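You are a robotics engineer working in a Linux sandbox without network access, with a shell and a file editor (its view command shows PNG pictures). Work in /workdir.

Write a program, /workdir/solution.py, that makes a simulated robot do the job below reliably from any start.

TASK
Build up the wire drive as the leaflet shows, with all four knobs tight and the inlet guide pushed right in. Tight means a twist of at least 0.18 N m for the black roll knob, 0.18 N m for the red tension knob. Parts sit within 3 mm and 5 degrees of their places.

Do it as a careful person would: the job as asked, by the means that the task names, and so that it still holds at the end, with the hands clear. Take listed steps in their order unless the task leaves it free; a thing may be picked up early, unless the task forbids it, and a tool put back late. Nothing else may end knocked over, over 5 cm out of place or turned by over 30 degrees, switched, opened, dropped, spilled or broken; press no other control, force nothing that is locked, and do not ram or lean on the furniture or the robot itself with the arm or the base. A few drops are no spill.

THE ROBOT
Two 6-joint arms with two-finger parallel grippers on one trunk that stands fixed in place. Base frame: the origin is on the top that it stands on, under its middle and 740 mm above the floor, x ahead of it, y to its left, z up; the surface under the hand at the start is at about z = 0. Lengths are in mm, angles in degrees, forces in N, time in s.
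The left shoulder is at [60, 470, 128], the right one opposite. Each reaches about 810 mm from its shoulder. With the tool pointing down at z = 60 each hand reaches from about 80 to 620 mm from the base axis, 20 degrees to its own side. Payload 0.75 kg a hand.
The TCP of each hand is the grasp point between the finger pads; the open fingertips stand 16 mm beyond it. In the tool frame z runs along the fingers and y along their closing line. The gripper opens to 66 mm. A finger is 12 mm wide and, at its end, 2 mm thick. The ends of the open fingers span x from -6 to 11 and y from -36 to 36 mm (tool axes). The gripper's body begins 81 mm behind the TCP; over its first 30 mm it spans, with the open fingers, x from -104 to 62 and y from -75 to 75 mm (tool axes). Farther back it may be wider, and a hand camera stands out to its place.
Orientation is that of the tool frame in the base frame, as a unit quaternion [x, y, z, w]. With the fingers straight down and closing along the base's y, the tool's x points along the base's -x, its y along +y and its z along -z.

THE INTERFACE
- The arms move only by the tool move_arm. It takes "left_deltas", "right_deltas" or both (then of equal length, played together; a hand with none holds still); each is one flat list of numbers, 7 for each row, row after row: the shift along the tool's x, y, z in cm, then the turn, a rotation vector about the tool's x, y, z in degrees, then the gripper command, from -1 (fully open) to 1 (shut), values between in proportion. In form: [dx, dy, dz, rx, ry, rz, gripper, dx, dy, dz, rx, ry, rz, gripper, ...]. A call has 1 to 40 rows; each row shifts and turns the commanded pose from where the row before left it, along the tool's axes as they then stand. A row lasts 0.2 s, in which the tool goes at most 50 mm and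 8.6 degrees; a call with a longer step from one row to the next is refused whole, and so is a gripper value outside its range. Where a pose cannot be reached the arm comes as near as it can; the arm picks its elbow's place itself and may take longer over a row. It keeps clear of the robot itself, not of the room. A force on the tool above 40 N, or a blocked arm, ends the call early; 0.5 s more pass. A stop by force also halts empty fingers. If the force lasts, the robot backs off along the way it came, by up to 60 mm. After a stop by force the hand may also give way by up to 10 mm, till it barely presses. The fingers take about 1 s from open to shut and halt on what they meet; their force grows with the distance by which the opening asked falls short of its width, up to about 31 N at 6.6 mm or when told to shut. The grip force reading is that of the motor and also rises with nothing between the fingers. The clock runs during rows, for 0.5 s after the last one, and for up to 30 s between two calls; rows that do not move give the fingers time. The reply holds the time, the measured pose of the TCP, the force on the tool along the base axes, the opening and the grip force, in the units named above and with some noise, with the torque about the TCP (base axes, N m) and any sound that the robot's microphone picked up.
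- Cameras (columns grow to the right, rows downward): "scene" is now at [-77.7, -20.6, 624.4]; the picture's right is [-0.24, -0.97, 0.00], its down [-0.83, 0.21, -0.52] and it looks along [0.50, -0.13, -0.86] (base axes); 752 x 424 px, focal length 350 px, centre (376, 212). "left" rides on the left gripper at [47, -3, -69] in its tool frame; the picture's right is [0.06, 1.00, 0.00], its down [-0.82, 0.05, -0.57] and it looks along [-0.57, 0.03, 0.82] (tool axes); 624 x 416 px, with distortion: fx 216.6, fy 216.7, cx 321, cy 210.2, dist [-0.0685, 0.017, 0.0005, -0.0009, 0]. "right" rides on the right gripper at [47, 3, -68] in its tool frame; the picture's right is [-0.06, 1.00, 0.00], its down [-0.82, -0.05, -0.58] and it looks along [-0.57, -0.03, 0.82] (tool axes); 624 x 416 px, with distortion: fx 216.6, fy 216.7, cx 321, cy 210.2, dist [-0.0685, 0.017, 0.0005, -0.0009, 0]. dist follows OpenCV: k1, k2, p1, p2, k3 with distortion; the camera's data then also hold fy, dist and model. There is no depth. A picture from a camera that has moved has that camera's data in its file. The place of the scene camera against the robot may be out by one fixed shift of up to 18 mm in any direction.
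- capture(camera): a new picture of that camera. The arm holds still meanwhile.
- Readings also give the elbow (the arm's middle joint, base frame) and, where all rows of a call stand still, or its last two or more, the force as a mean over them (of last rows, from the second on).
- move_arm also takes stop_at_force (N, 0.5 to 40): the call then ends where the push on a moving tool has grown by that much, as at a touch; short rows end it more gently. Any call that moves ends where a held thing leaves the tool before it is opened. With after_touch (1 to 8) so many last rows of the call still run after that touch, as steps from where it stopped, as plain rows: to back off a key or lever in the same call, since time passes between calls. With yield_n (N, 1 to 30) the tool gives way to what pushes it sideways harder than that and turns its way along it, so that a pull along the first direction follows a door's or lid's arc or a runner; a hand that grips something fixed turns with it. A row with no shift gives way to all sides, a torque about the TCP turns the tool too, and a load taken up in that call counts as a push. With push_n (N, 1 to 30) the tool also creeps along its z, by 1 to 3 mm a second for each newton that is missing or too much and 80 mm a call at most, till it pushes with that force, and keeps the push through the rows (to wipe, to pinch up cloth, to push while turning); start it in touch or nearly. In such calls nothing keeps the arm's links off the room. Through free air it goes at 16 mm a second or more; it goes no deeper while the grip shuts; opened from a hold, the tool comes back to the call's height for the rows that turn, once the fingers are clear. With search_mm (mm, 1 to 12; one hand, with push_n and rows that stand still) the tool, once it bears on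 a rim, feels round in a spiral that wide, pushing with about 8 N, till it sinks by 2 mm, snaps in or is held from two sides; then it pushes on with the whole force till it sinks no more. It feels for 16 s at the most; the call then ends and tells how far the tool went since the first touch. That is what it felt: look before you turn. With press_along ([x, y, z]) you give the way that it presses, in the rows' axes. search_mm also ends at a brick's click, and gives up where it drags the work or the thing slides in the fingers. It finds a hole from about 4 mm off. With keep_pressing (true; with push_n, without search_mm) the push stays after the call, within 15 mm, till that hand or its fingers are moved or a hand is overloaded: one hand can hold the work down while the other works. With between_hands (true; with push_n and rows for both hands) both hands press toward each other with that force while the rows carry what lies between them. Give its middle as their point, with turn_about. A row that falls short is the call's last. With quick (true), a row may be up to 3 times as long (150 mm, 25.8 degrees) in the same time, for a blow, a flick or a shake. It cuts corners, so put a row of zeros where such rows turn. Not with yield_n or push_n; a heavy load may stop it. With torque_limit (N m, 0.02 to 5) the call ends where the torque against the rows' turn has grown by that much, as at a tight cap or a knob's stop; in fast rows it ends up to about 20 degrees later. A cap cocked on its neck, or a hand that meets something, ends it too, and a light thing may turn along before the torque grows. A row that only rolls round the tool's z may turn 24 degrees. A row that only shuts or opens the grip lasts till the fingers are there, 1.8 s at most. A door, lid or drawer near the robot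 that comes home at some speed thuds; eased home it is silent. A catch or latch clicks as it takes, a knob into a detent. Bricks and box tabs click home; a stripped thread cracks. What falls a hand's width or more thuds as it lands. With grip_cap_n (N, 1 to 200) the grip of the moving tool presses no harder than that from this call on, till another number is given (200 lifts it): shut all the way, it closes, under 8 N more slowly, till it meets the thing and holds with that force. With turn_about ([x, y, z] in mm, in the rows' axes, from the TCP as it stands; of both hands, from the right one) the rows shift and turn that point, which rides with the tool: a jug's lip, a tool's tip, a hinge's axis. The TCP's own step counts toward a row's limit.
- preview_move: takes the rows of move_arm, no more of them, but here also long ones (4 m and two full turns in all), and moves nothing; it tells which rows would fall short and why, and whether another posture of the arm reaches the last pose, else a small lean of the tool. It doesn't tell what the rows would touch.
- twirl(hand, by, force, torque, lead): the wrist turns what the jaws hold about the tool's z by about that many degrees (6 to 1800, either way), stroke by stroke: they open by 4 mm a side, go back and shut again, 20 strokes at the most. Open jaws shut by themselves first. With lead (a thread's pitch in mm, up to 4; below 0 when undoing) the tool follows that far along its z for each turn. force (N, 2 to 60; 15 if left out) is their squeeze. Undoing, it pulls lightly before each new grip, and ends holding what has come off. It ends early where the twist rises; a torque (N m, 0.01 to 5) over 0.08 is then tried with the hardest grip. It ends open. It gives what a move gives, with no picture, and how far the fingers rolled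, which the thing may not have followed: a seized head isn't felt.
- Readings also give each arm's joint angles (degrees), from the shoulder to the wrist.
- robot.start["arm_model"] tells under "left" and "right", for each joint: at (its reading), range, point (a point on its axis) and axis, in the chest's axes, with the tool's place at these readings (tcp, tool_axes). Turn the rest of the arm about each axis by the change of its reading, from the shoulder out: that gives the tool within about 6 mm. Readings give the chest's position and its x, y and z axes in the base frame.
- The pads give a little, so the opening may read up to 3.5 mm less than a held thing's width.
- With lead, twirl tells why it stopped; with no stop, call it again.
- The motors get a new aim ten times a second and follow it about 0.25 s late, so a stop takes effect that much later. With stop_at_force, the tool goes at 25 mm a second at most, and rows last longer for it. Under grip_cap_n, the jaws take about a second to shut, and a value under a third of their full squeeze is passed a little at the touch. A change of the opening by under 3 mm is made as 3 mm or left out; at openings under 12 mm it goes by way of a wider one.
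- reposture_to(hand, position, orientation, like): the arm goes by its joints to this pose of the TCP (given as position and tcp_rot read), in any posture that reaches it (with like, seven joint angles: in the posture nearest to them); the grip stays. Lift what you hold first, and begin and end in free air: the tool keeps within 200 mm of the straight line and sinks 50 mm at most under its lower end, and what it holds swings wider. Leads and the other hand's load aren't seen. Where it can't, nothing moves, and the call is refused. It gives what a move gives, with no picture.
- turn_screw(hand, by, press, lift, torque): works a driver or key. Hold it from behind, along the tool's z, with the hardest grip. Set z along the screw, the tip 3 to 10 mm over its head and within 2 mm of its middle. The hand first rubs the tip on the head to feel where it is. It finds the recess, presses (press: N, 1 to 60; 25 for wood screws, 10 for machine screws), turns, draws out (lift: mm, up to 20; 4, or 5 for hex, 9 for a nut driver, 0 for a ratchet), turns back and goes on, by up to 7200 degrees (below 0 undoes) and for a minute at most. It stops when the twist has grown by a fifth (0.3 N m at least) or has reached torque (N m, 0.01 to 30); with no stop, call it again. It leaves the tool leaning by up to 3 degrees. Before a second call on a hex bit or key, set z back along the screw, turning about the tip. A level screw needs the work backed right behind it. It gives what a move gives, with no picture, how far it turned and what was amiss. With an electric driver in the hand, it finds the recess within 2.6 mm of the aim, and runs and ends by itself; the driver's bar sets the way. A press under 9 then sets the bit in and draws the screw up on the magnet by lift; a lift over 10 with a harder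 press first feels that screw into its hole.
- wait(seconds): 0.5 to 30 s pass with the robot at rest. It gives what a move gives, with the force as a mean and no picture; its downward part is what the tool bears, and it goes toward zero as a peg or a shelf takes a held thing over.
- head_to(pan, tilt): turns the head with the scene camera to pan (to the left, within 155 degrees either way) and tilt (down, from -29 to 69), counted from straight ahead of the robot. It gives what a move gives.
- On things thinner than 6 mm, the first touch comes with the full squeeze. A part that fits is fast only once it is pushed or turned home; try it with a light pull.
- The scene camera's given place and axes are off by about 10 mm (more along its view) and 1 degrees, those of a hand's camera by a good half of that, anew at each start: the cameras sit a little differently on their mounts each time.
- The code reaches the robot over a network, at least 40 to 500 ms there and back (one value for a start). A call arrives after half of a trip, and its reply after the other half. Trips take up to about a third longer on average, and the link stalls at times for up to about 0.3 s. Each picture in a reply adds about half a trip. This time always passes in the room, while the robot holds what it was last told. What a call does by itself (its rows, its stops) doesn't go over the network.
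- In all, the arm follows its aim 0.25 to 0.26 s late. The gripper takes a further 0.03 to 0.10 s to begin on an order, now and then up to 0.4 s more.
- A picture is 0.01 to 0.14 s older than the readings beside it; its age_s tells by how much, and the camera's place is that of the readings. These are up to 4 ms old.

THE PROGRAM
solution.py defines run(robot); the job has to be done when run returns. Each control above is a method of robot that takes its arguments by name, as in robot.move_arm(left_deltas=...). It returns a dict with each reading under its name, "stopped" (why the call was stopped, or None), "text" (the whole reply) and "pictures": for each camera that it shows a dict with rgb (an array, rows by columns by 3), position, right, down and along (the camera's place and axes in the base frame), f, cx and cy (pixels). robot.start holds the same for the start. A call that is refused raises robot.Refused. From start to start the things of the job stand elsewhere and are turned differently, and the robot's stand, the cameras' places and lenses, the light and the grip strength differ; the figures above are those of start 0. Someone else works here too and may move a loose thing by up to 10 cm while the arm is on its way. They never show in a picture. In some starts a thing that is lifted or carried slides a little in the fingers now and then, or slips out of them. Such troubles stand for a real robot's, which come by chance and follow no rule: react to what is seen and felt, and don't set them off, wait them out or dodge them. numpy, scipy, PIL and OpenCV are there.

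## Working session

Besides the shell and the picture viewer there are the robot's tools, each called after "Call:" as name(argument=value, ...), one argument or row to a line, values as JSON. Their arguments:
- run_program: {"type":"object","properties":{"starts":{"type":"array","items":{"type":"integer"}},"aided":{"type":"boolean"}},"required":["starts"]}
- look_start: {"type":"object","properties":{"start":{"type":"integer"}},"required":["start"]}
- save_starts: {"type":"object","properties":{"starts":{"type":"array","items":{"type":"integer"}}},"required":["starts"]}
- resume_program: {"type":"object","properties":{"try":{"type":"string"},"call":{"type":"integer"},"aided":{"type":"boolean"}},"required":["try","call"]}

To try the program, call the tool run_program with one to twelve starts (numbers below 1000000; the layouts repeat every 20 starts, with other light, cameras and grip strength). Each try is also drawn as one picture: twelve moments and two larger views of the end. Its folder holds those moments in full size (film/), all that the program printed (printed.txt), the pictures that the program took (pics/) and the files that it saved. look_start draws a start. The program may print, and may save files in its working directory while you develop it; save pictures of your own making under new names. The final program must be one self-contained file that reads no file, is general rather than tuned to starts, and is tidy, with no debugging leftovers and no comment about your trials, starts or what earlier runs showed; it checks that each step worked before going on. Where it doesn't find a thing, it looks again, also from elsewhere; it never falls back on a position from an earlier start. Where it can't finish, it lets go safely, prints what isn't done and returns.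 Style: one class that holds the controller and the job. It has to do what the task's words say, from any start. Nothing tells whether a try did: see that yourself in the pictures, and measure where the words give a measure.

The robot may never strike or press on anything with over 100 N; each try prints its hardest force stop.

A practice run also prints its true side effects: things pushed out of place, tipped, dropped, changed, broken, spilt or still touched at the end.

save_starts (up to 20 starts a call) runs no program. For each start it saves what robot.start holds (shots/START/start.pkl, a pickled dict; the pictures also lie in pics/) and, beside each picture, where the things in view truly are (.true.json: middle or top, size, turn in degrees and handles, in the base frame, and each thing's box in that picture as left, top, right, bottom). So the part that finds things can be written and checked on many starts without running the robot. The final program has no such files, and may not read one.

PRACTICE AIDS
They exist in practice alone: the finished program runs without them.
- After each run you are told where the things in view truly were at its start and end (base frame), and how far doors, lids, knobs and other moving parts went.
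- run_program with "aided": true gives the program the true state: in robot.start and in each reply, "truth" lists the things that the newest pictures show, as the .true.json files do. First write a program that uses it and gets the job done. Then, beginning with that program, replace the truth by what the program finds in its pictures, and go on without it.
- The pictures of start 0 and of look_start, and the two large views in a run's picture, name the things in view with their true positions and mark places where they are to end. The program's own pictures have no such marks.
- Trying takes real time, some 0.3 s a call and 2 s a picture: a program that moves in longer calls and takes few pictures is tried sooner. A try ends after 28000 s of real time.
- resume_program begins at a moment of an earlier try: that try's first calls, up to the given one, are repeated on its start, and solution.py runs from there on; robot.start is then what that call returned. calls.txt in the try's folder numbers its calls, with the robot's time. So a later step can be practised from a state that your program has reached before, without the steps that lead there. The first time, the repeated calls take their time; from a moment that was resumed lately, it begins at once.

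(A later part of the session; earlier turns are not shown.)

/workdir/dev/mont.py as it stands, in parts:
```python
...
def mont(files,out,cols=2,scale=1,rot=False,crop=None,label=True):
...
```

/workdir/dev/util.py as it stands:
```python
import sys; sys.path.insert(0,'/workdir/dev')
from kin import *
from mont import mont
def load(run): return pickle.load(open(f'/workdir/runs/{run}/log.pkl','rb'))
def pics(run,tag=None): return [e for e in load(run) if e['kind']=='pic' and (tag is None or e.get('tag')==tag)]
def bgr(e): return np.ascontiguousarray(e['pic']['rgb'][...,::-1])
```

```bash
cd /workdir; cat dev/edge0.py; cat dev/lib2.py
```

```text
"""offline edge fitter, first version"""
from util import *
def T(R=np.eye(3),t=(0,0,0)):
    M=np.eye(4); M[:3,:3]=R; M[:3,3]=t; return M
def inv(M): return T(M[:3,:3].T,-M[:3,:3].T@M[:3,3])
def app(M,X): return X@M[:3,:3].T+M[:3,3]
def expT(d): return T(Rot.from_rotvec(d[3:]).as_matrix(),d[:3])
def logT(M): return np.r_[M[:3,3],Rot.from_matrix(M[:3,:3]).as_rotvec()]
def camT(c):
    R=np.array([c['right'],c['down'],c['along']]).T; u,s,v=np.linalg.svd(R); return T(u@v,c['position'])
def proj(c,Y):
    x,y=Y[:,0]/Y[:,2],Y[:,1]/Y[:,2]; k1,k2,p1,p2,k3=c.get('dist',np.zeros(5)); r=x*x+y*y; d=1+k1*r+k2*r*r
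    return np.c_[c['f']*(x*d+2*p1*x*y+p2*(r+2*x*x))+c['cx'],c.get('fy',c['f'])*(y*d+p1*(r+2*y*y)+2*p2*x*y)+c['cy']]
def unit(v): return v/np.linalg.norm(v,axis=-1,keepdims=True)
class Box:
    def __init__(s,lo,hi,bev=0,kind='any',crease=True,n=None): s.lo,s.hi,s.bev,s.kind,s.crease=np.array(lo,float),np.array(hi,float),bev,kind,crease; s.n=n
    def edges(s,eye,ref=None):
        P,D,K=[],[],[]; ref=ref or s
        for a in range(3):
            b,c=(a+1)%3,(a+2)%3
            for sb in (-1,1):
                for sc in (-1,1):
                    eb=(s.hi if sb>0 else s.lo)[b]-sb*s.bev; ec=(s.hi if sc>0 else s.lo)[c]-sc*s.bev
                    rb=(ref.hi if sb>0 else ref.lo)[b]-sb*ref.bev; rc=(ref.hi if sc>0 else ref.lo)[c]-sc*ref.bev
                    vb,vc=(eye[b]-rb)*sb,(eye[c]-rc)*sc
                    if vb<0 and vc<0: continue
                    if vb>0 and vc>0:
                        if not s.crease: continue
                        nb=nc=0.707; k=1
                    else: nb,nc=np.abs([vc,vb])/np.hypot(vb,vc); k=0
                    n=max(1,int((ref.hi[a]-ref.lo[a]-2*ref.bev-3)/3))
                    p=np.zeros((n,3)); p[:,a]=s.lo[a]+s.bev+1.5+(s.hi[a]-s.lo[a]-2*s.bev-3)*(np.arange(n)+.5)/n
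                    p[:,b]=eb+sb*nb*s.bev; p[:,c]=ec+sc*nc*s.bev
                    d=np.zeros((n,3)); d[:,a]=1; P.append(p); D.append(d); K.append(np.full(n,k))
        return np.vstack(P),np.vstack(D),np.concatenate(K)
    def hides(s,eye,X):
        m=0.3+0.3*s.bev; d=X-eye; d=np.where(np.abs(d)<1e-9,1e-9,d); a,b=(s.lo+m-eye)/d,(s.hi-m-eye)/d
        t0,t1=np.minimum(a,b).max(1),np.maximum(a,b).min(1)
        return (t0<t1)&(t0<1)&(t1>0)
class Rod:
    def __init__(s,c,r,z0,z1,axis=2,use='sbt'):
        s.c,s.r,s.z0,s.z1,s.use=np.array(c,float),r,z0,z1,use; s.ax=[(axis+1)%3,(axis+2)%3,axis]; s.back=np.argsort(s.ax)
    def edges(s,eye,ref=None):
        ref=ref or s; e=eye[s.ax]; P,D,K=[np.zeros((0,3))],[np.zeros((0,3))],[np.zeros(0)]
        v=e[:2]-s.c; d=np.linalg.norm(v); a0=np.arctan2(v[1],v[0])
        if 's' in s.use and np.linalg.norm(e[:2]-ref.c)>ref.r*1.2:
            n=max(1,int((ref.z1-ref.z0)/2)); z=s.z0+(s.z1-s.z0)*(np.arange(n)+.5)/n
            for sg in (-1,1):
                a=a0+sg*np.arccos(s.r/d); P.append(np.c_[np.tile(s.c+s.r*np.array([np.cos(a),np.sin(a)]),(n,1)),z]); D.append(np.tile([0,0,1.],(n,1))); K.append(np.zeros(n))
        n=max(10,int(ref.r*3)); a=np.arange(n)*2*np.pi/n
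        for k,z in (('b',s.z0),('t',s.z1)):
            if k in s.use: P.append(np.c_[s.c[0]+s.r*np.cos(a),s.c[1]+s.r*np.sin(a),np.full(n,z)]); D.append(np.c_[-np.sin(a),np.cos(a),0*a]); K.append(np.ones(n))
        return np.vstack(P)[:,s.back],np.vstack(D)[:,s.back],np.concatenate(K)
    def hides(s,eye,X):
        e=eye[s.ax]-[*s.c,0]; d=(X-eye)[:,s.ax]; m=0.25
        A=(d[:,:2]**2).sum(1)+1e-9; Bq=d[:,:2]@e[:2]; disc=Bq*Bq-A*(e[:2]@e[:2]-(s.r-m)**2); q=np.sqrt(np.maximum(disc,0))
        dz=np.where(np.abs(d[:,2])<1e-9,1e-9,d[:,2]); a,b=(s.z0+m-e[2])/dz,(s.z1-m-e[2])/dz
        t0,t1=np.maximum((-Bq-q)/A,np.minimum(a,b)),np.minimum((-Bq+q)/A,np.maximum(a,b))
        return (disc>0)&(t0<t1)&(t0<1)&(t1>0)&(s.z1-s.z0>2*m)
def samples(model,eye,ref=None):
    E=[m.edges(eye,r) for m,r in zip(model,ref or model)]
    return np.vstack([e[0] for e in E]),np.vstack([e[1] for e in E]),np.concatenate([e[2] for e in E]),np.concatenate([np.full(len(e[0]),i) for i,e in enumerate(E)])
def visible(model,c,M,X,mask=None):
    eye=inv(M)[:3,3]; Y=app(M,X); ok=(Y[:,2]>20)&(np.abs(Y[:,0])<1.8*Y[:,2])&(np.abs(Y[:,1])<1.3*Y[:,2])
    uv=proj(c,Y); H,W=c['rgb'].shape[:2]; ok&=(uv[:,0]>4)&(uv[:,0]<W-5)&(uv[:,1]>4)&(uv[:,1]<H-5)
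    for m in model: ok&=~m.hides(eye,X)
    if mask is not None:
        i=np.clip(np.round(np.nan_to_num(uv)).astype(int),0,[W-1,H-1]); ok&=~mask[i[:,1],i[:,0]]
    return ok
def search(img,uv,nrm,rng,near=None,thr=4):
    st=0.5; o=np.arange(-rng-1.5,rng+1.6,st); tan=np.c_[-nrm[:,1],nrm[:,0]]; prof=0
    for k in (-1,0,1):
        p=(uv[:,None]+tan[:,None]*k+nrm[:,None]*o[None,:,None]).astype(np.float32)
        prof=prof+cv2.remap(img,p[...,0],p[...,1],cv2.INTER_CUBIC,borderMode=cv2.BORDER_REPLICATE).reshape(len(uv),len(o),-1)/3
    g=np.linalg.norm(prof[:,3:]-prof[:,:-3],axis=2)/1.5; og=(o[3:]+o[:-3])/2
    pk=(g[:,1:-1]>g[:,:-2])&(g[:,1:-1]>=g[:,2:])&(g[:,1:-1]>thr)
    sc=np.where(pk,g[:,1:-1]**0.7*np.exp(-0.5*(og[1:-1]/(near or rng*0.6))**2),0); i=sc.argmax(1)+1; r=np.arange(len(uv))
    a,b,c=g[r,i-1],g[r,i],g[r,i+1]; off=og[i]+st*0.5*(a-c)/np.minimum(a-2*b+c,-1e-6)
    return np.where(sc.max(1)>0,off,0),np.where(sc.max(1)>0,b,0)
def feat(c):
    im=cv2.GaussianBlur(c['rgb'].astype(np.float32),(0,0),0.6)
    return np.dstack([im.mean(2),1.5*(im[...,0]-im[...,2]),1.5*(im[...,1]-(im[...,0]+im[...,2])/2)])
def fmask(c):
    g=c['rgb'].max(2); d=(g<75).astype(np.uint8); d=cv2.morphologyEx(d,cv2.MORPH_OPEN,np.ones((3,3))); m=np.zeros_like(d)
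    cv2.fillPoly(m,[np.array([(0,205),(150,205),(248,168),(252,190),(175,415),(0,415)]),np.array([(623,205),(490,205),(388,160),(385,185),(470,415),(623,415)])],1)
    return cv2.dilate(m,np.ones((9,9)))>0
def measure(model,c,M,img,mask,rng,only=None):
    X,D,K,I=samples(model,inv(M)[:3,3]); ok=visible(model,c,M,X,mask)
    if only is not None: ok&=np.isin(I,only)&(K==0)
    idx=np.nonzero(ok)[0]; X,D=X[ok],D[ok]
    uv=proj(c,app(M,X)); t=unit(proj(c,app(M,X+0.1*D))-uv); n=np.c_[-t[:,1],t[:,0]]
    off,g=search(img,uv,n,rng); good=g>0
    return dict(idx=idx[good],X=X[good],n=n[good],uv=(uv+n*off[:,None])[good],g=g[good],K=K[ok][good],I=I[ok][good],allv=uv)
def fit(model,c,M,mask=None,stages=((25,[0]),(12,[0]),(6,None),(3,None),(2,None),(2,None))):
    img=feat(c); chroma=np.ascontiguousarray(img[...,1]); M0=M.copy()
    for rng,only in stages:
        m=measure(model,c,M,chroma if only else img,mask,rng,only)
        for it in range(6):
            r=((proj(c,app(M,m['X']))-m['uv'])*m['n']).sum(1); J=np.zeros((len(r),6))
            for k in range(6):
                d=np.zeros(6); d[k]=1e-4; J[:,k]=(((proj(c,app(M@expT(d),m['X']))-m['uv'])*m['n']).sum(1)-r)/1e-4
            s=max(0.4,rng*0.4/(it+1)); w=np.minimum(m['g']/12,1)/(1+(r/s)**2)**2*np.where(m['K']==0,1,0.5)
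            Pr=np.diag([1/15**2]*3+[1/0.08**2]*3)*s*s*4; e=logT(inv(M0)@M)
            M=M@expT(-np.linalg.solve(J.T@(J*w[:,None])+Pr,J.T@(w*r)+Pr@e))
    m['r']=r; m['w']=w
    return M,m
def draw(model,c,M,m=None,sc=3,crop=(60,0,580,260),mask=None):
    im=cv2.resize(np.ascontiguousarray(c['rgb'][...,::-1]),None,fx=sc,fy=sc,interpolation=cv2.INTER_CUBIC)
    X,D,K,I=samples(model,inv(M)[:3,3]); ok=visible(model,c,M,X,mask)
    for p in proj(c,app(M,X[ok])): cv2.circle(im,tuple(np.round(((p+.5)*sc-.5)*16).astype(int)),14,(255,0,255),-1,cv2.LINE_AA,4)
    if m is not None:
        for p,r in zip(m['uv'],m['r']):
            if abs(r)<0.6: cv2.circle(im,tuple(np.round(((p+.5)*sc-.5)*16).astype(int)),14,(0,255,0),-1,cv2.LINE_AA,4)
    return np.ascontiguousarray(im[crop[1]*sc:crop[3]*sc,crop[0]*sc:crop[2]*sc][::-1,::-1])
PAR=dict(x0=-65,x1=70,y=100,zb=39,zt=49,bev=2.7,bx=13,by0=76,by1=98,bz=80,bb=0.8,px=-35,pz=62,pr=6,pz2=63,sx=-20.5,sy=40,wr=8.9,wz=51,sr=4.9,sz=73,tr=4,tz=83,dy=9,dr=2.4,dz=59.5,ox=44,iy=17,ir=3.9,iz=72.5,oy=63,orr=3.9,oz=80,hz=68,hr=4.1,br=3.9,b0=-69,b1=-125)
def drive(p):
    g=type('o',(),p)
    m=[Box([g.x0,-g.y,g.zb],[g.x1,g.y,g.zt],g.bev,crease=False),Box([-g.bx,g.by0,g.zt-3],[g.bx,g.by1,g.bz],g.bb),Box([-g.bx,-g.by1,g.zt-3],[g.bx,-g.by0,g.bz],g.bb),
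       Rod([g.px,0],20,g.zt,g.pz,use=''),Rod([g.px,0],g.pr,g.pz,g.pz2,use='t'),Rod([g.hz,0],g.br,g.b1,g.b0,axis=1,use='s'),Rod([g.hz,0],g.hr,g.by0,g.by1,axis=1,use='tb')]
    for s in (-1,1):
        m+=[Rod([g.sx,s*g.sy],g.wr,g.zt,g.wz,use='t'),Rod([g.sx,s*g.sy],g.sr,g.wz,g.sz,use='sb'),Rod([g.sx,s*g.sy],g.tr,g.sz,g.tz,use='s'),Rod([0,s*g.dy],g.dr,g.zt,g.dz,use='sb'),Rod([g.ox,s*g.iy],g.ir,g.zt,g.iz,use='sb'),Rod([g.ox,s*g.oy],g.orr,g.zt,g.oz,use='sb')]
    return m
if __name__=='__main__':
    P=pics('006_start0','drive'); W=T(Rz(0.7),[294.5,-101.3,0]); model=drive(PAR); out=[]; Ms=[]
    for i,e in enumerate(P):
        c=e['pic']; C=camT(c); C=T(Rot.from_rotvec(np.radians([-1,1.8,0])).as_matrix()@C[:3,:3],C[:3,3]+[9,-3,4]); mk=fmask(c)
        M,m=fit(model,c,inv(C)@W,mk); Ms.append(M); Ct=W@inv(M); C=camT(c)
        print(i,len(m['r']),(np.abs(m['r'])<0.6).mean().round(2),Ct[:3,3]-C[:3,3],np.degrees(Rot.from_matrix(Ct[:3,:3]@C[:3,:3].T).as_rotvec()))
        out.append(draw(model,c,M,m,mask=mk))
    pickle.dump(Ms,open('/tmp/Ms.pkl','wb'))
    mont([out[1],out[6],out[12]],'/workdir/v/a.png',cols=1)
MOUNT={'left':expT(np.array([47.3,-2.9,-67.8,-0.490,-0.461,1.459])),'right':expT(np.array([46.95,2.5,-68.2,-0.469,-0.4975,1.574]))}
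def FK(h,q): p,R=fk(h,q); return T(R,p)
def IK(h,M): return ik(h,M[:3,3],M[:3,:3])
def okq(q,m=3): return q is not None and (q>LO+m).all() and (q<HI-m).all()
def rect(c,C,z,x0,x1,y0,y1,res=2.0,mask=None):
    xs,ys=np.arange(x1,x0,-res),np.arange(y1,y0,-res); X,Y=np.meshgrid(xs,ys,indexing='ij')
    Pc=app(inv(C),np.c_[X.ravel(),Y.ravel(),np.full(X.size,z)]); ok=(Pc[:,2]>20)&(np.abs(Pc[:,0])<1.8*Pc[:,2])&(np.abs(Pc[:,1])<1.3*Pc[:,2])
    uv=np.where(ok[:,None],proj(c,Pc),-9).reshape(*X.shape,2).astype(np.float32)
    val=np.ones(c['rgb'].shape[:2],np.uint8) if mask is None else (~mask).astype(np.uint8)
    return cv2.remap(c['rgb'],uv[...,0],uv[...,1],cv2.INTER_LINEAR),cv2.remap(val,uv[...,0],uv[...,1],cv2.INTER_NEAREST)>0,xs,ys
def find_drive(c,C,mask=None,box=(60,620,-400,400)):
    im,val,xs,ys=rect(c,C,49,*box,mask=mask); f=np.log(im.astype(np.float32)+4); u=f[...,0]-f[...,2]; lum=f.mean(2)
    wood=val&(u>0.3); u0=np.median(u[wood]); l0=np.median(lum[wood])
    grey=np.where(val,np.where((u<u0-0.42)&(u>u0-1.0)&(lum>l0-0.9)&(lum<l0+0.3),1,np.where(u>u0-0.3,-1,0)),0).astype(np.float32); best=(-9,)
    for yaw in range(-20,21,2):
        t=np.zeros((130,130),np.float32)
        for g,v in ((20,-1),(0,1)):
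            p=np.array([[-65-g,-100-g],[70+g,-100-g],[70+g,100+g],[-65-g,100+g]])@Rz(yaw)[:2,:2].T
            cv2.fillPoly(t,[np.round(65-p[:,::-1]/2).astype(np.int32)],v)
        r=cv2.matchTemplate(grey,t,cv2.TM_CCORR)/np.abs(t).sum(); _,m,_,(j,i)=cv2.minMaxLoc(r)
        if m>best[0]: best=(m,xs[i+65],ys[j+65],yaw)
    return best
def fitp(model,c,M0,S,mask=None,stages=((25,[0]),(12,[0]),(6,None),(3,None),(2,None),(2,None)),start=None,edges=None):
    """fit with prior covariance S (object-frame twist); returns pose, data information"""
    img=feat(c); chroma=np.ascontiguousarray(img[...,1]); M=(M0 if start is None else start).copy(); Pr=np.linalg.inv(S)
    for rng,only in stages:
        m=measure(model,c,M,chroma if only else img,mask,rng,only)
        for it in range(5):
            r=((proj(c,app(M,m['X']))-m['uv'])*m['n']).sum(1); J=np.zeros((len(r),6))
            for k in range(6):
                d=np.zeros(6); d[k]=1e-4; J[:,k]=(((proj(c,app(M@expT(d),m['X']))-m['uv'])*m['n']).sum(1)-r)/1e-4
            s=max(0.6,rng*0.5/(it+1)); w=np.minimum(m['g']/12,1)/(1+(r/s)**2)**2*np.where(m['K']==0,1,0.5)/(s*1.5)**2
            H=J.T@(J*w[:,None]); e=logT(inv(M0)@M); g=J.T@(w*r)
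            d=-np.linalg.solve(H+Pr,g+Pr@e); M=M@expT(d)
    m['r']=r; m['H']=H; m['g']=g+H@d
    return M,m
class C:
    def __init__(s,robot):
        s.r=robot; s.last=robot.start; s.cmd={}; s.g={}; s.log=[]
        for h in SIDE: s.cmd[h]=s.read(h); s.g[h]=-1
        s.x=np.zeros(28); sd=[30,30,1,4]+[1.5,1.5,1.5,2,3,2, 4,4,4,.7,.7,.7]*2; s.P=np.diag(np.square(sd)).astype(float)
        s.edge={h:np.array([[-.12,.35,.1,-.1,-.05,-.2],[.12,1.2,.7,.1,.3,.2]]) for h in SIDE}
        s.model=drive(PAR)
    def part(s,h,x=None):
        x=s.x if x is None else x; o=4 if h=='left' else 16
        return x[o:o+6],MOUNT[h]@expT(np.r_[x[o+6:o+9],np.radians(x[o+9:o+12])])
    def W(s,x=None):
        x=s.x if x is None else x; return T(Rz(x[3]),x[:3])
    def read(s,h): return T(Rot.from_quat(s.last[h+'_tcp_rot']).as_matrix(),s.last[h+'_position'])
    def q(s,h): return IK(h,s.read(h))
    def tool(s,h,x=None): return FK(h,s.q(h)+s.part(h,x)[0])
    def cam(s,h,x=None): return s.tool(h,x)@s.part(h,x)[1]
    def rec(s,kind,h,**kw):
        s.log.append(dict(kind=kind,h=h,cmd=s.cmd.get(h),x=s.x.copy(),r={k:v for k,v in s.last.items() if k not in('pictures','text','arm_model')},**kw))
    def save(s): pickle.dump(s.log,open('log.pkl','wb')); print('END'+' '*3000)
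    def resync(s,h): s.cmd[h]=FK(h,s.q(h)-s.edge[h].mean(0))
    def rows(s,h,poses,hold=0,**kw):
        A=s.cmd[h]; rows=[]
        for Bm in poses:
            d=logT(inv(A)@Bm); rows.append([*d[:3]/10,*np.degrees(d[3:]),s.g[h]]); A=Bm
        rows+=[[0]*6+[s.g[h]]]*hold; bad=False
        for i in range(0,len(rows),40):
            s.last=s.r.move_arm(**{h+'_deltas':[float(x) for r in rows[i:i+40] for x in r]},**kw)
            why=[k+str(v) for k,v in s.last.items() if 'out of reach' in k]
            if why or s.last['stopped']: print('  !!',why,s.last['stopped']); bad=True; break
        s.cmd[h]=A
        if bad: s.resync(h)
        s.rec('move',h)
        return not bad
    def path(s,h,q1,joint=False,step=30,ang=7):
        A=s.cmd[h]; q0=IK(h,A); Bm=FK(h,q1); d=logT(inv(A)@Bm)
        for n in range(1,300):
            P=[FK(h,q0+(q1-q0)*i/n) if joint else A@expT(d*i/n) for i in range(n+1)]
            D=np.array([logT(inv(a)@b) for a,b in zip(P,P[1:])])
            if np.linalg.norm(D[:,:3],axis=1).max()<step and np.degrees(np.linalg.norm(D[:,3:],axis=1)).max()<ang: return P[1:]
    def go(s,h,M,joint=False,step=30,ang=7,hold=1,g=None,**kw):
        if g is not None: s.g[h]=g
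        q=IK(h,M)
        if not okq(q,1): print('unreachable',h,M[:3,3],q); return False
        q=q-s.part(h)[0]; q0=s.q(h); e0=q0-IK(h,s.cmd[h]); d=q-q0; E=s.edge[h]
        e=np.where(np.abs(d)<0.04,e0,np.where(d>0,np.minimum(E[0],e0),np.maximum(E[1],e0)))
        ok=s.rows(h,s.path(h,q-e,joint,step,ang),hold,**kw)
        if ok and s.learn:
            q1=s.q(h); e1=q1-IK(h,s.cmd[h]); m=q1-q0
            for j in range(6):
                if abs(m[j])>0.25 and abs(m[j])<8 and m[j]*d[j]>0: k=int(m[j]<0); E[k,j]+=0.4*(e1[j]-E[k,j])
        return ok
    learn=True
    def err(s,h,M):
        A=s.tool(h); return np.r_[A[:3,3]-M[:3,3],np.degrees(Rot.from_matrix(A[:3,:3]@M[:3,:3].T).as_rotvec())]
    def settle(s,h,M,tol=0.5,n=5,**kw):
        for k in range(n):
            if not s.go(h,M,**kw): return False
            e=s.err(h,M); kw.pop('joint',None)
            if np.hypot(*e[:2])<tol and abs(e[2])<3*tol: break
        print('   settle',k+1,e); return True
    def cap(s,h,**kw):
        r=s.r.capture(camera=h); pic=r['pictures'][h]
        s.rec('pic',h,pic=pic,truth=r.get('truth'),C=s.cam(h) if h!='scene' else camT(pic),tool=s.tool(h) if h!='scene' else None,**kw); return pic
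    def viewpose(s,h,target,az,el,dist,off=14):
        d=Rz(az)@np.array([np.cos(np.radians(el)),0,-np.sin(np.radians(el))]); R=Rz(az)@Ry(el-55-off)@DOWN
        return T(R,np.array(target)-d*dist-R@[47,0,-69.])
    def can(s,h,M):
        q=IK(h,M)
        if not okq(q,4) or q[2]<25: return False
        A=s.cmd[h]; rows=[]
        for Bm in s.path(h,q,True,150,25):
            d=logT(inv(A)@Bm); rows+=[*d[:3]/10,*np.degrees(d[3:]),s.g[h]]; A=Bm
        return 'every row is in reach' in s.r.preview_move(**{h+'_deltas':[float(x) for x in rows]})
    def see_drive(s,h,tag='drive',mask=None,extra=()):
        c=s.cap(h,tag=tag); mk=fmask(c) if mask is None else mask
        f=lambda x:inv(s.cam(h,x))@s.W(x); M0=f(s.x)
        J=np.array([logT(inv(M0)@f(s.x+d))/0.01 for d in np.eye(28)*0.01]).T
        Q=np.diag(np.square([.3,.3,.4]+[np.radians(.1)]*3)); S=J@s.P@J.T+Q; sd=np.sqrt(np.diag(S)); start=None
        stages=((6,None),(3,None),(2,None),(2,None))
        if sd[:3].max()>2.5:
            b=find_drive(c,s.cam(h),mk); start=inv(s.cam(h))@T(Rz(b[3]),[b[1],b[2],0]); stages=((25,[0]),(15,[0]),(8,[0]))+stages
        elif sd[:3].max()>1: stages=((12,[0]),)+stages
        M,m=fitp(s.model+list(extra),c,M0,S,mk,stages,start); e=logT(inv(M0)@M); inl=(np.abs(m['r'])<0.7).mean()
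        print(' see',h,'n',len(m['r']),'inl %.2f'%inl,'innov',e[:3],np.degrees(e[3:]),'sd',sd[:3],np.degrees(sd[3:]))
        s.log[-1].update(M=M,H=m['H'],inl=inl)
        if inl>0.55:
            Hi=np.linalg.inv(m['H']+1e-6*np.linalg.inv(S)); Mz=M@expT(-Hi@m['g']); x=s.x.copy()
            for it in range(3):
                Mx=f(x); J=np.array([logT(inv(Mx)@f(x+d))/0.01 for d in np.eye(28)*0.01]).T
                K=s.P@J.T@np.linalg.inv(J@s.P@J.T+Q+Hi); x=s.x+K@(logT(inv(Mx)@Mz)+J@(x-s.x))
            s.x=x; s.P=s.P-K@J@s.P; s.P=(s.P+s.P.T)/2
        return M
    def park(s,h): s.go(h,T(DOWN,[250,-370*SIDE[h],240]),joint=True)
    def begin(s):
        for h in SIDE: s.park(h)
        s.last=s.r.head_to(pan=0,tilt=60); c=s.cap('scene',tag='scene'); b=find_drive(c,camT(c)); print('drive',b); s.x[:4]=b[1],b[2],0,b[3]
    def calib(s,h,views=((0,75,260),(45,60,220),(90,45,220),(90,70,190),(135,60,200),(180,75,200),(0,50,200),(-45,70,200),(60,30,230))):
        for az,el,d in views:
            for dd in (0,30,60,100):
                M=s.viewpose(h,s.W()[:3,3]+[0,0,55]+Rz(90*SIDE[h])@[-dd*0.7,0,0],az*SIDE[h],el,d+dd*0.4)
                if M[2,3]>125 and s.can(h,M):
                    s.go(h,M,joint=True,hold=2); s.see_drive(h); break
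        print(h,'W',s.x[:4],'dq',s.part(h)[0],'X',s.x[(10 if h=='left' else 22):][:6])
```

```bash
cd /workdir; cat dev/e1.py dev/util.py dev/mont.py dev/ba1.py dev/dev2.py; ls runs/006_start0 runs/006_start0/pics | head -80; cat shots/0/pics/*scene*.true.json 2>/dev/null | head -c 3000; ls shots/0 shots/0/pics
```

```text
def run(robot):
    b=C(robot); b.begin()
    for h in ('right','left'):
        b.calib(h)
        b.go(h,T(Rz(90*SIDE[h])@DOWN,[200,-330*SIDE[h],200]),joint=True)
        for g in (-1,-0.6,-0.2,0.2,0.6,1):
            b.g[h]=g; b.rows(h,[],hold=6); b.cap(h,tag='finger')
        b.g[h]=-1; b.park(h)
    b.save()
import sys; sys.path.insert(0,'/workdir/dev')
from kin import *
from mont import mont
def load(run): return pickle.load(open(f'/workdir/runs/{run}/log.pkl','rb'))
def pics(run,tag=None): return [e for e in load(run) if e['kind']=='pic' and (tag is None or e.get('tag')==tag)]
def bgr(e): return np.ascontiguousarray(e['pic']['rgb'][...,::-1])
import sys,cv2,numpy as np
def mont(files,out,cols=2,scale=1,rot=False,crop=None,label=True):
    ims=[]
    for f in files:
        im=cv2.imread(f) if isinstance(f,str) else f
        if crop: im=im[crop[1]:crop[3],crop[0]:crop[2]]
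        if rot: im=im[::-1,::-1]
        im=cv2.resize(np.ascontiguousarray(im),None,fx=scale,fy=scale,interpolation=cv2.INTER_CUBIC if scale>=1 else cv2.INTER_AREA)
        if label and isinstance(f,str): cv2.putText(im,f.split('/')[-1],(3,14),0,0.5,(0,255,255),1)
        ims.append(im)
    h=max(i.shape[0] for i in ims);w=max(i.shape[1] for i in ims)
    rows=(len(ims)+cols-1)//cols
    W=np.zeros((rows*h,cols*w,3),np.uint8)
    for k,i in enumerate(ims): W[k//cols*h:k//cols*h+i.shape[0],k%cols*w:k%cols*w+i.shape[1]]=i
    cv2.imwrite(out,W)
if __name__=='__main__':
    import argparse
    a=argparse.ArgumentParser();a.add_argument('f',nargs='+');a.add_argument('-o',default='/workdir/v/a.png');a.add_argument('-c',type=int,default=2);a.add_argument('-s',type=float,default=1);a.add_argument('-r',action='store_true');a.add_argument('-x',default=None)
    a=a.parse_args();mont(a.f,a.o,a.c,a.s,a.r,[int(x) for x in a.x.split(',')] if a.x else None)
from edge0 import *
def joint(build,par,free,views,Ms,schedule,prior=3.0):
    imgs=[feat(c) for c,mk in views]; par=dict(par); p0=dict(par)
    for rng in schedule:
        ref=build(par); ms=[measure(ref,c,M,img,mk,rng) for (c,mk),M,img in zip(views,Ms,imgs)]
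        eyes=[inv(M)[:3,3] for M in Ms]
        dX=[]
        X0=[samples(ref,e)[0][m['idx']] for e,m in zip(eyes,ms)]
        for k in free:
            q=dict(par); q[k]+=0.01; md=build(q); dX.append([(samples(md,e,ref)[0][m['idx']]-x)/0.01 for e,m,x in zip(eyes,ms,X0)])
        dp=np.zeros(len(free))
        for it in range(4):
            n=len(free); N=n+6*len(Ms); H=np.zeros((N,N)); g=np.zeros(N); R=[]
            for v,((c,mk),m) in enumerate(zip(views,ms)):
                M=Ms[v]; X=X0[v]+sum(dp[k]*dX[k][v] for k in range(n))
                f=lambda M,X:((proj(c,app(M,X))-m['uv'])*m['n']).sum(1)
                r=f(M,X); J=np.zeros((len(r),n+6)); m['r']=r; R.append(r)
                for k in range(n): J[:,k]=(f(M,X+0.01*dX[k][v])-r)/0.01
                for k in range(6):
                    d=np.zeros(6); d[k]=1e-4; J[:,n+k]=(f(M@expT(d),X)-r)/1e-4
                s=max(0.5,rng*0.45); w=np.minimum(m['g']/12,1)/(1+(r/s)**2)*np.where(m['K']==0,1,0.5)
                ix=np.r_[np.arange(n),n+6*v+np.arange(6)]; H[np.ix_(ix,ix)]+=J.T@(J*w[:,None]); g[ix]+=J.T@(w*r)
            H[np.arange(n),np.arange(n)]+=1/prior**2; g[:n]+=(dp+[par[k]-p0[k] for k in free])/prior**2
            H[np.arange(n,N),np.arange(n,N)]+=np.tile([1e-2]*3+[1e2]*3,len(Ms))
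            d=-np.linalg.solve(H,g); dp+=d[:n]
            for v in range(len(Ms)): Ms[v]=Ms[v]@expT(d[n+6*v:n+6*v+6])
        for k,x in zip(free,dp): par[k]+=x
        R=np.concatenate(R); print(rng,'inl',(np.abs(R)<0.6).mean().round(3),'med',np.median(np.abs(R)).round(3))
    print({k:round(float(v),2) for k,v in par.items()})
    return par,Ms,ms
if __name__=='__main__':
    P=pics('006_start0','drive'); Ms=pickle.load(open('/tmp/Ms.pkl','rb'))
    views=[(e['pic'],fmask(e['pic'])) for e in P]
    par=dict(PAR,y=100,by1=100,bz=78,hz=66.5,wz=50,zb=39,pz2=62)
    free=[k for k in par if k not in('zt','y','b0','b1','sz','tz','dz','iz','oz','pz')]
    par,Ms,ms=joint(drive,par,free,views,Ms,[8,8,6,6,5,4,4,3,3,2,2,2,2])
    pickle.dump((par,Ms),open('/tmp/ba1.pkl','wb'))
    mont([draw(drive(par),views[i][0],Ms[i],ms[i],mask=views[i][1]) for i in (6,12)],'/workdir/v/a.png',cols=1)
from edge0 import *
exec(open('/workdir/dev/lib2.py').read())
runs/006_start0:
calls.txt
film
film.png
log.pkl
pics
printed.txt
solution.py

runs/006_start0/pics:
000_left.json
000_left.png
000_right.json
000_right.png
000_scene.json
000_scene.png
004_right.json
004_right.png
006_right.json
006_right.png
008_right.json
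008_right.png
011_right.json
011_right.png
013_right.json
013_right.png
015_right.json
015_right.png
018_right.json
018_right.png
020_right.json
020_right.png
022_right.json
022_right.png
025_right.json
025_right.png
027_right.json
027_right.png
029_right.json
029_right.png
032_right.json
032_right.png
034_right.json
034_right.png
036_right.json
036_right.png
039_right.json
039_right.png
041_right.json
041_right.png
044_right.json
044_right.png
046_right.json
046_right.png
048_right.json
048_right.png
051_right.json
051_right.png
054_right.json
054_right.png
057_right.json
057_right.png
059_right.json
059_right.png
062_right.json
062_right.png
065_right.json
065_right.png
068_right.json
068_right.png
070_right.json
070_right.png
073_right.json
073_right.png
076_right.json
076_right.png
079_right.json
079_right.png
082_right.json
082_right.png
{"time_s": 0.0, "things": [{"name": "centre guide", "centre": [194.0, 51.0, 17.0], "size": [34.0, 16.0, 34.0], "yaw": -174.0, "tilt": 0, "foot_top_z": [0.0, 34.0], "box": [297, 252, 312, 277]}, {"name": "inlet guide", "centre": [227.0, 163.0, 8.0], "size": [16.0, 18.0, 47.0], "yaw": 127.0, "tilt": 90, "foot_top_z": [0.0, 16.0], "box": [231, 254, 255, 275]}, {"name": "drive gear", "centre": [297.0, 121.0, 12.0], "size": [43.0, 43.0, 23.0], "yaw": 83.0, "tilt": 0, "foot_top_z": [0.0, 23.0], "box": [253, 218, 276, 239]}, {"name": "blue feed roll", "centre": [435.0, -188.0, 7.0], "size": [40.0, 40.0, 14.0], "yaw": 120.0, "tilt": 0, "foot_top_z": [0.0, 14.0], "box": [385, 141, 402, 158]}, {"name": "pressure arm", "centre": [340.0, -267.0, 14.0], "size": [68.0, 54.0, 28.0], "yaw": 73.0, "tilt": 0, "foot_top_z": [0.0, 28.0], "box": [424, 160, 457, 187]}, {"name": "drive gear", "centre": [402.0, 235.0, 12.0], "size": [43.0, 43.0, 23.0], "yaw":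 -21.0, "tilt": 0, "foot_top_z": [0.0, 23.0], "box": [195, 188, 217, 207]}, {"name": "blue feed roll", "centre": [448.0, -11.0, 7.0], "size": [40.0, 40.0, 14.0], "yaw": 177.0, "tilt": 0, "foot_top_z": [0.0, 14.0], "box": [308, 151, 326, 168]}, {"name": "pressure arm", "centre": [431.0, -351.0, 14.0], "size": [68.0, 54.0, 28.0], "yaw": -103.0, "tilt": 0, "foot_top_z": [0.0, 28.0], "box": [444, 125, 476, 147]}, {"name": "black roll knob", "centre": [175.0, -125.0, 10.0], "size": [30.0, 30.0, 20.0], "yaw": -13.0, "tilt": 0, "foot_top_z": [0.0, 20.0], "box": [390, 246, 406, 263]}, {"name": "red tension knob", "centre": [257.0, -285.0, 14.0], "size": [27.0, 27.0, 28.0], "yaw": -173.0, "tilt": 0, "foot_top_z": [0.0, 28.0], "box": [454, 194, 468, 210]}, {"name": "black roll knob", "centre": [331.0, -354.0, 10.0], "size": [30.0, 30.0, 20.0], "yaw": -91.0, "tilt": 0, "foot_top_z": [0.0, 20.0], "box": [470, 162, 485, 176]}, {"name": "red tension knob", "centre": [136.0, -279.0, 14.0], "size": [27.0, 27.0, 28.0], "yaw": -172.0, "tilt": 0, "foot_top_z": [0.0, 28.0], "box": [473, 245, 490, 263]}, {"name": "wire drive leaflet", "centre": [603.0, -126.0, 133.0], "size": [420.0, 193.0, 265.0], "yaw": -89.0, "tilt": 0, "foot_top_z": [0.0, 265.0], "box": [259, 0, 443, 150]}]}shots/0:
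pics
start.pkl

shots/0/pics:
000_left.json
000_left.png
000_left.true.json
000_right.json
000_right.png
000_right.true.json
000_scene.json
000_scene.png
000_scene.true.json
```

View /workdir/start0/pics/000_scene.png

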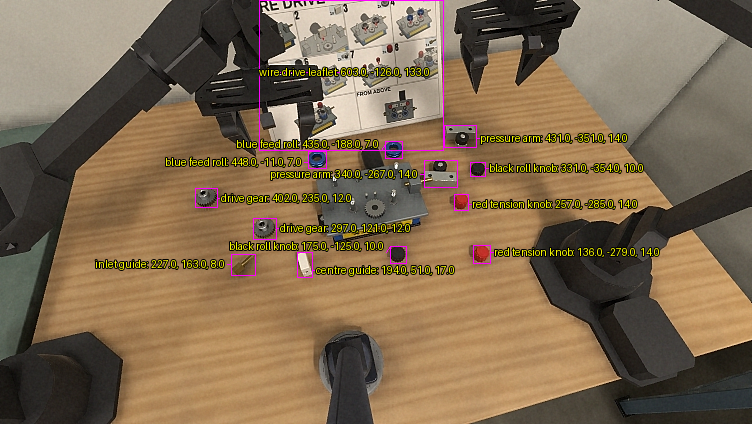

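```bash
cd /workdir/dev; cat > /tmp/a.py <<'E'
from dev2 import *
L=pics('006_start0'); print([(i,e.get('tag')) for i,e in enumerate(L)])
P=pics('007_start3','finger')
mont([bgr(P[i]) for i in (0,2,4,5)],'/workdir/v/a.png',cols=2,scale=1.3)
print(P[0]['pic'].keys(), P[0]['pic']['f'])
E
PYTHONPATH=. python /tmp/a.py
```

```text
Traceback (most recent call last):
  File "/tmp/a.py", line 1, in <module>
    from dev2 import *
  File "/workdir/dev/dev2.py", line 1, in <module>
    from edge0 import *
  File "/workdir/dev/edge0.py", line 2, in <module>
    from util import *
  File "/workdir/dev/util.py", line 2, in <module>
    from kin import *
  File "/workdir/dev/kin.py", line 1, in <module>
    import numpy as np, cv2, json, pickle, time
ModuleNotFoundError: No module named 'cv2'
```

View /workdir/v/a.png

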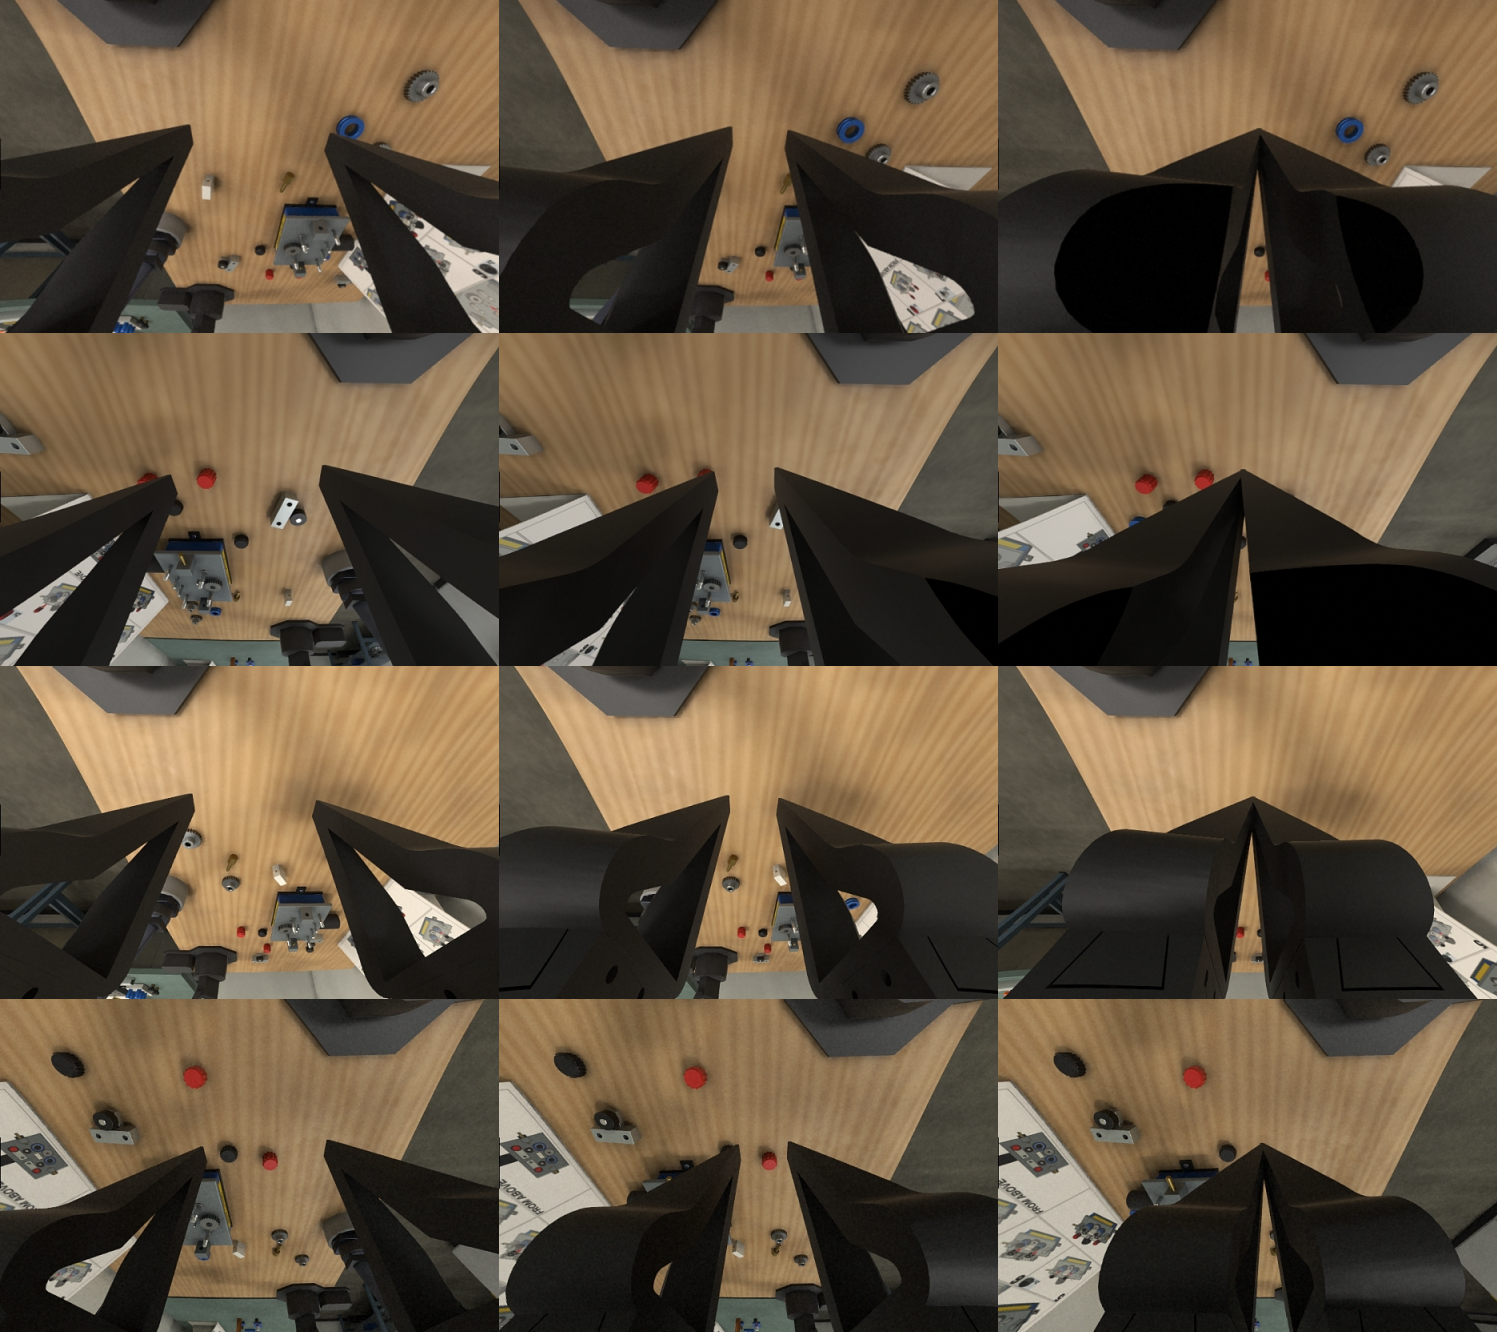

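```bash
cd /workdir/dev; cat > t.py <<'E'
from dev2 import *
L=pics('006_start0'); print([(i,e.get('tag')) for i,e in enumerate(L)])
P=[e for e in L if e.get('tag')!='drive']
mont([bgr(e) for e in P[:16]],'/workdir/v/a.png',cols=4,scale=0.7,rot=True)
E
python t.py
```

```text
[(0, 'drive'), (1, 'drive'), (2, 'drive'), (3, 'drive'), (4, 'drive'), (5, 'drive'), (6, 'drive'), (7, 'drive'), (8, 'drive'), (9, 'drive'), (10, 'drive'), (11, 'drive'), (12, 'drive'), (13, 'drive'), (14, 'drive'), (15, 'drive'), (16, 'drive'), (17, 'drive'), (18, 'drive'), (19, 'drive'), (20, 'drive'), (21, 'arm'), (22, 'arm'), (23, 'arm'), (24, 'arm'), (25, 'arm'), (26, 'arm'), (27, 'arm'), (28, 'arm'), (29, 'roll'), (30, 'roll'), (31, 'roll'), (32, 'black'), (33, 'black'), (34, 'black'), (35, 'black'), (36, 'red'), (37, 'red'), (38, 'red'), (39, 'red'), (40, 'gear'), (41, 'gear'), (42, 'gear'), (43, 'gear'), (44, 'gear'), (45, 'inlet'), (46, 'inlet'), (47, 'inlet'), (48, 'inlet'), (49, 'inlet'), (50, 'guide'), (51, 'guide'), (52, 'guide'), (53, 'guide'), (54, 'guide')]
```

View /workdir/v/a.png

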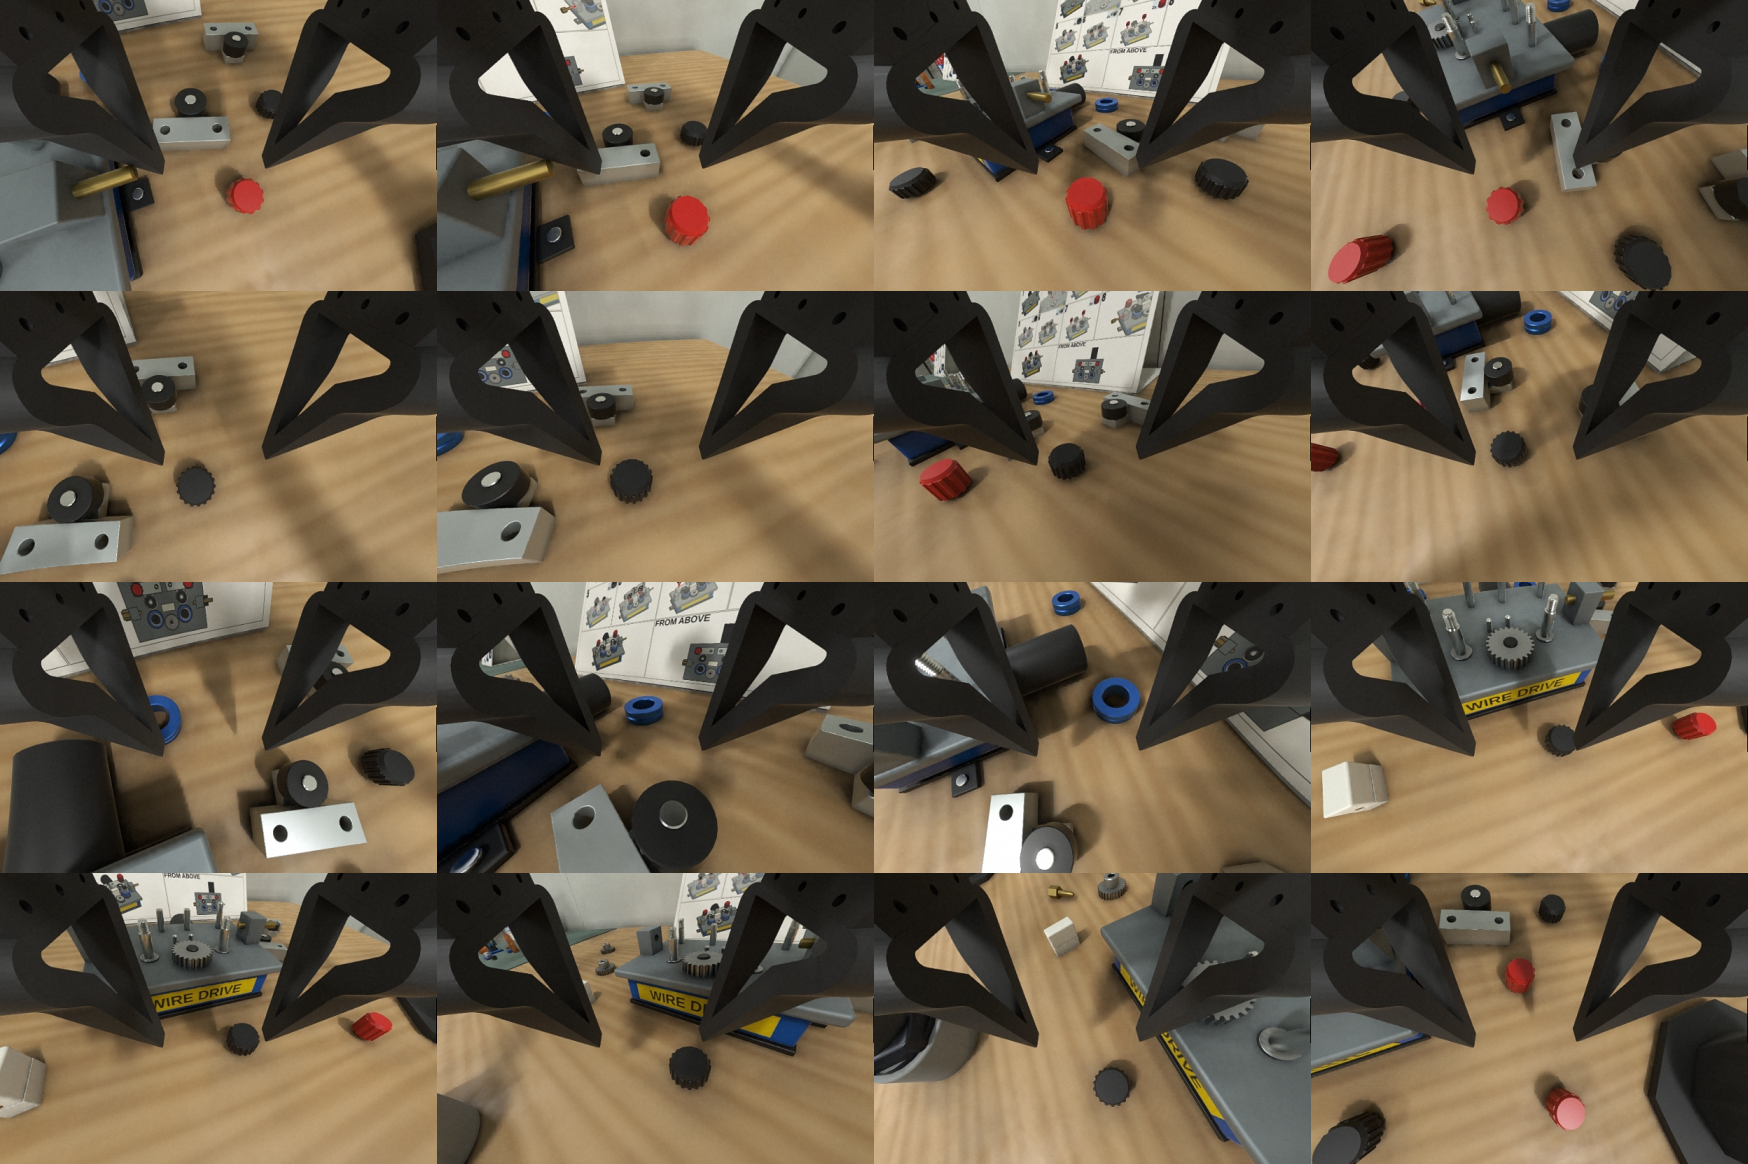

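```bash
cd /workdir/dev; cat > t.py <<'E'
from dev2 import *
P=pics('007_start18','finger')+pics('007_start3','finger')
print([(e['h'],e['r'][e['h']+'_width']) for e in P])
def g(e): return (255*(bgr(e)/255.)**0.55).astype(np.uint8)
mont([g(P[i]) for i in (12,14)],'/workdir/v/a.png',cols=1,scale=2.4,crop=(0,100,624,416))
E
python t.py
```

```text
[('right', 66.0), ('right', 53.0), ('right', 40.0), ('right', 26.0), ('right', 13.0), ('right', 0.0), ('left', 66.0), ('left', 53.0), ('left', 40.0), ('left', 26.0), ('left', 13.0), ('left', 0.0), ('right', 65.9), ('right', 53.1), ('right', 40.0), ('right', 25.9), ('right', 13.1), ('right', 0.0), ('left', 65.9), ('left', 53.1), ('left', 40.0), ('left', 25.9), ('left', 13.1), ('left', 0.0)]
```

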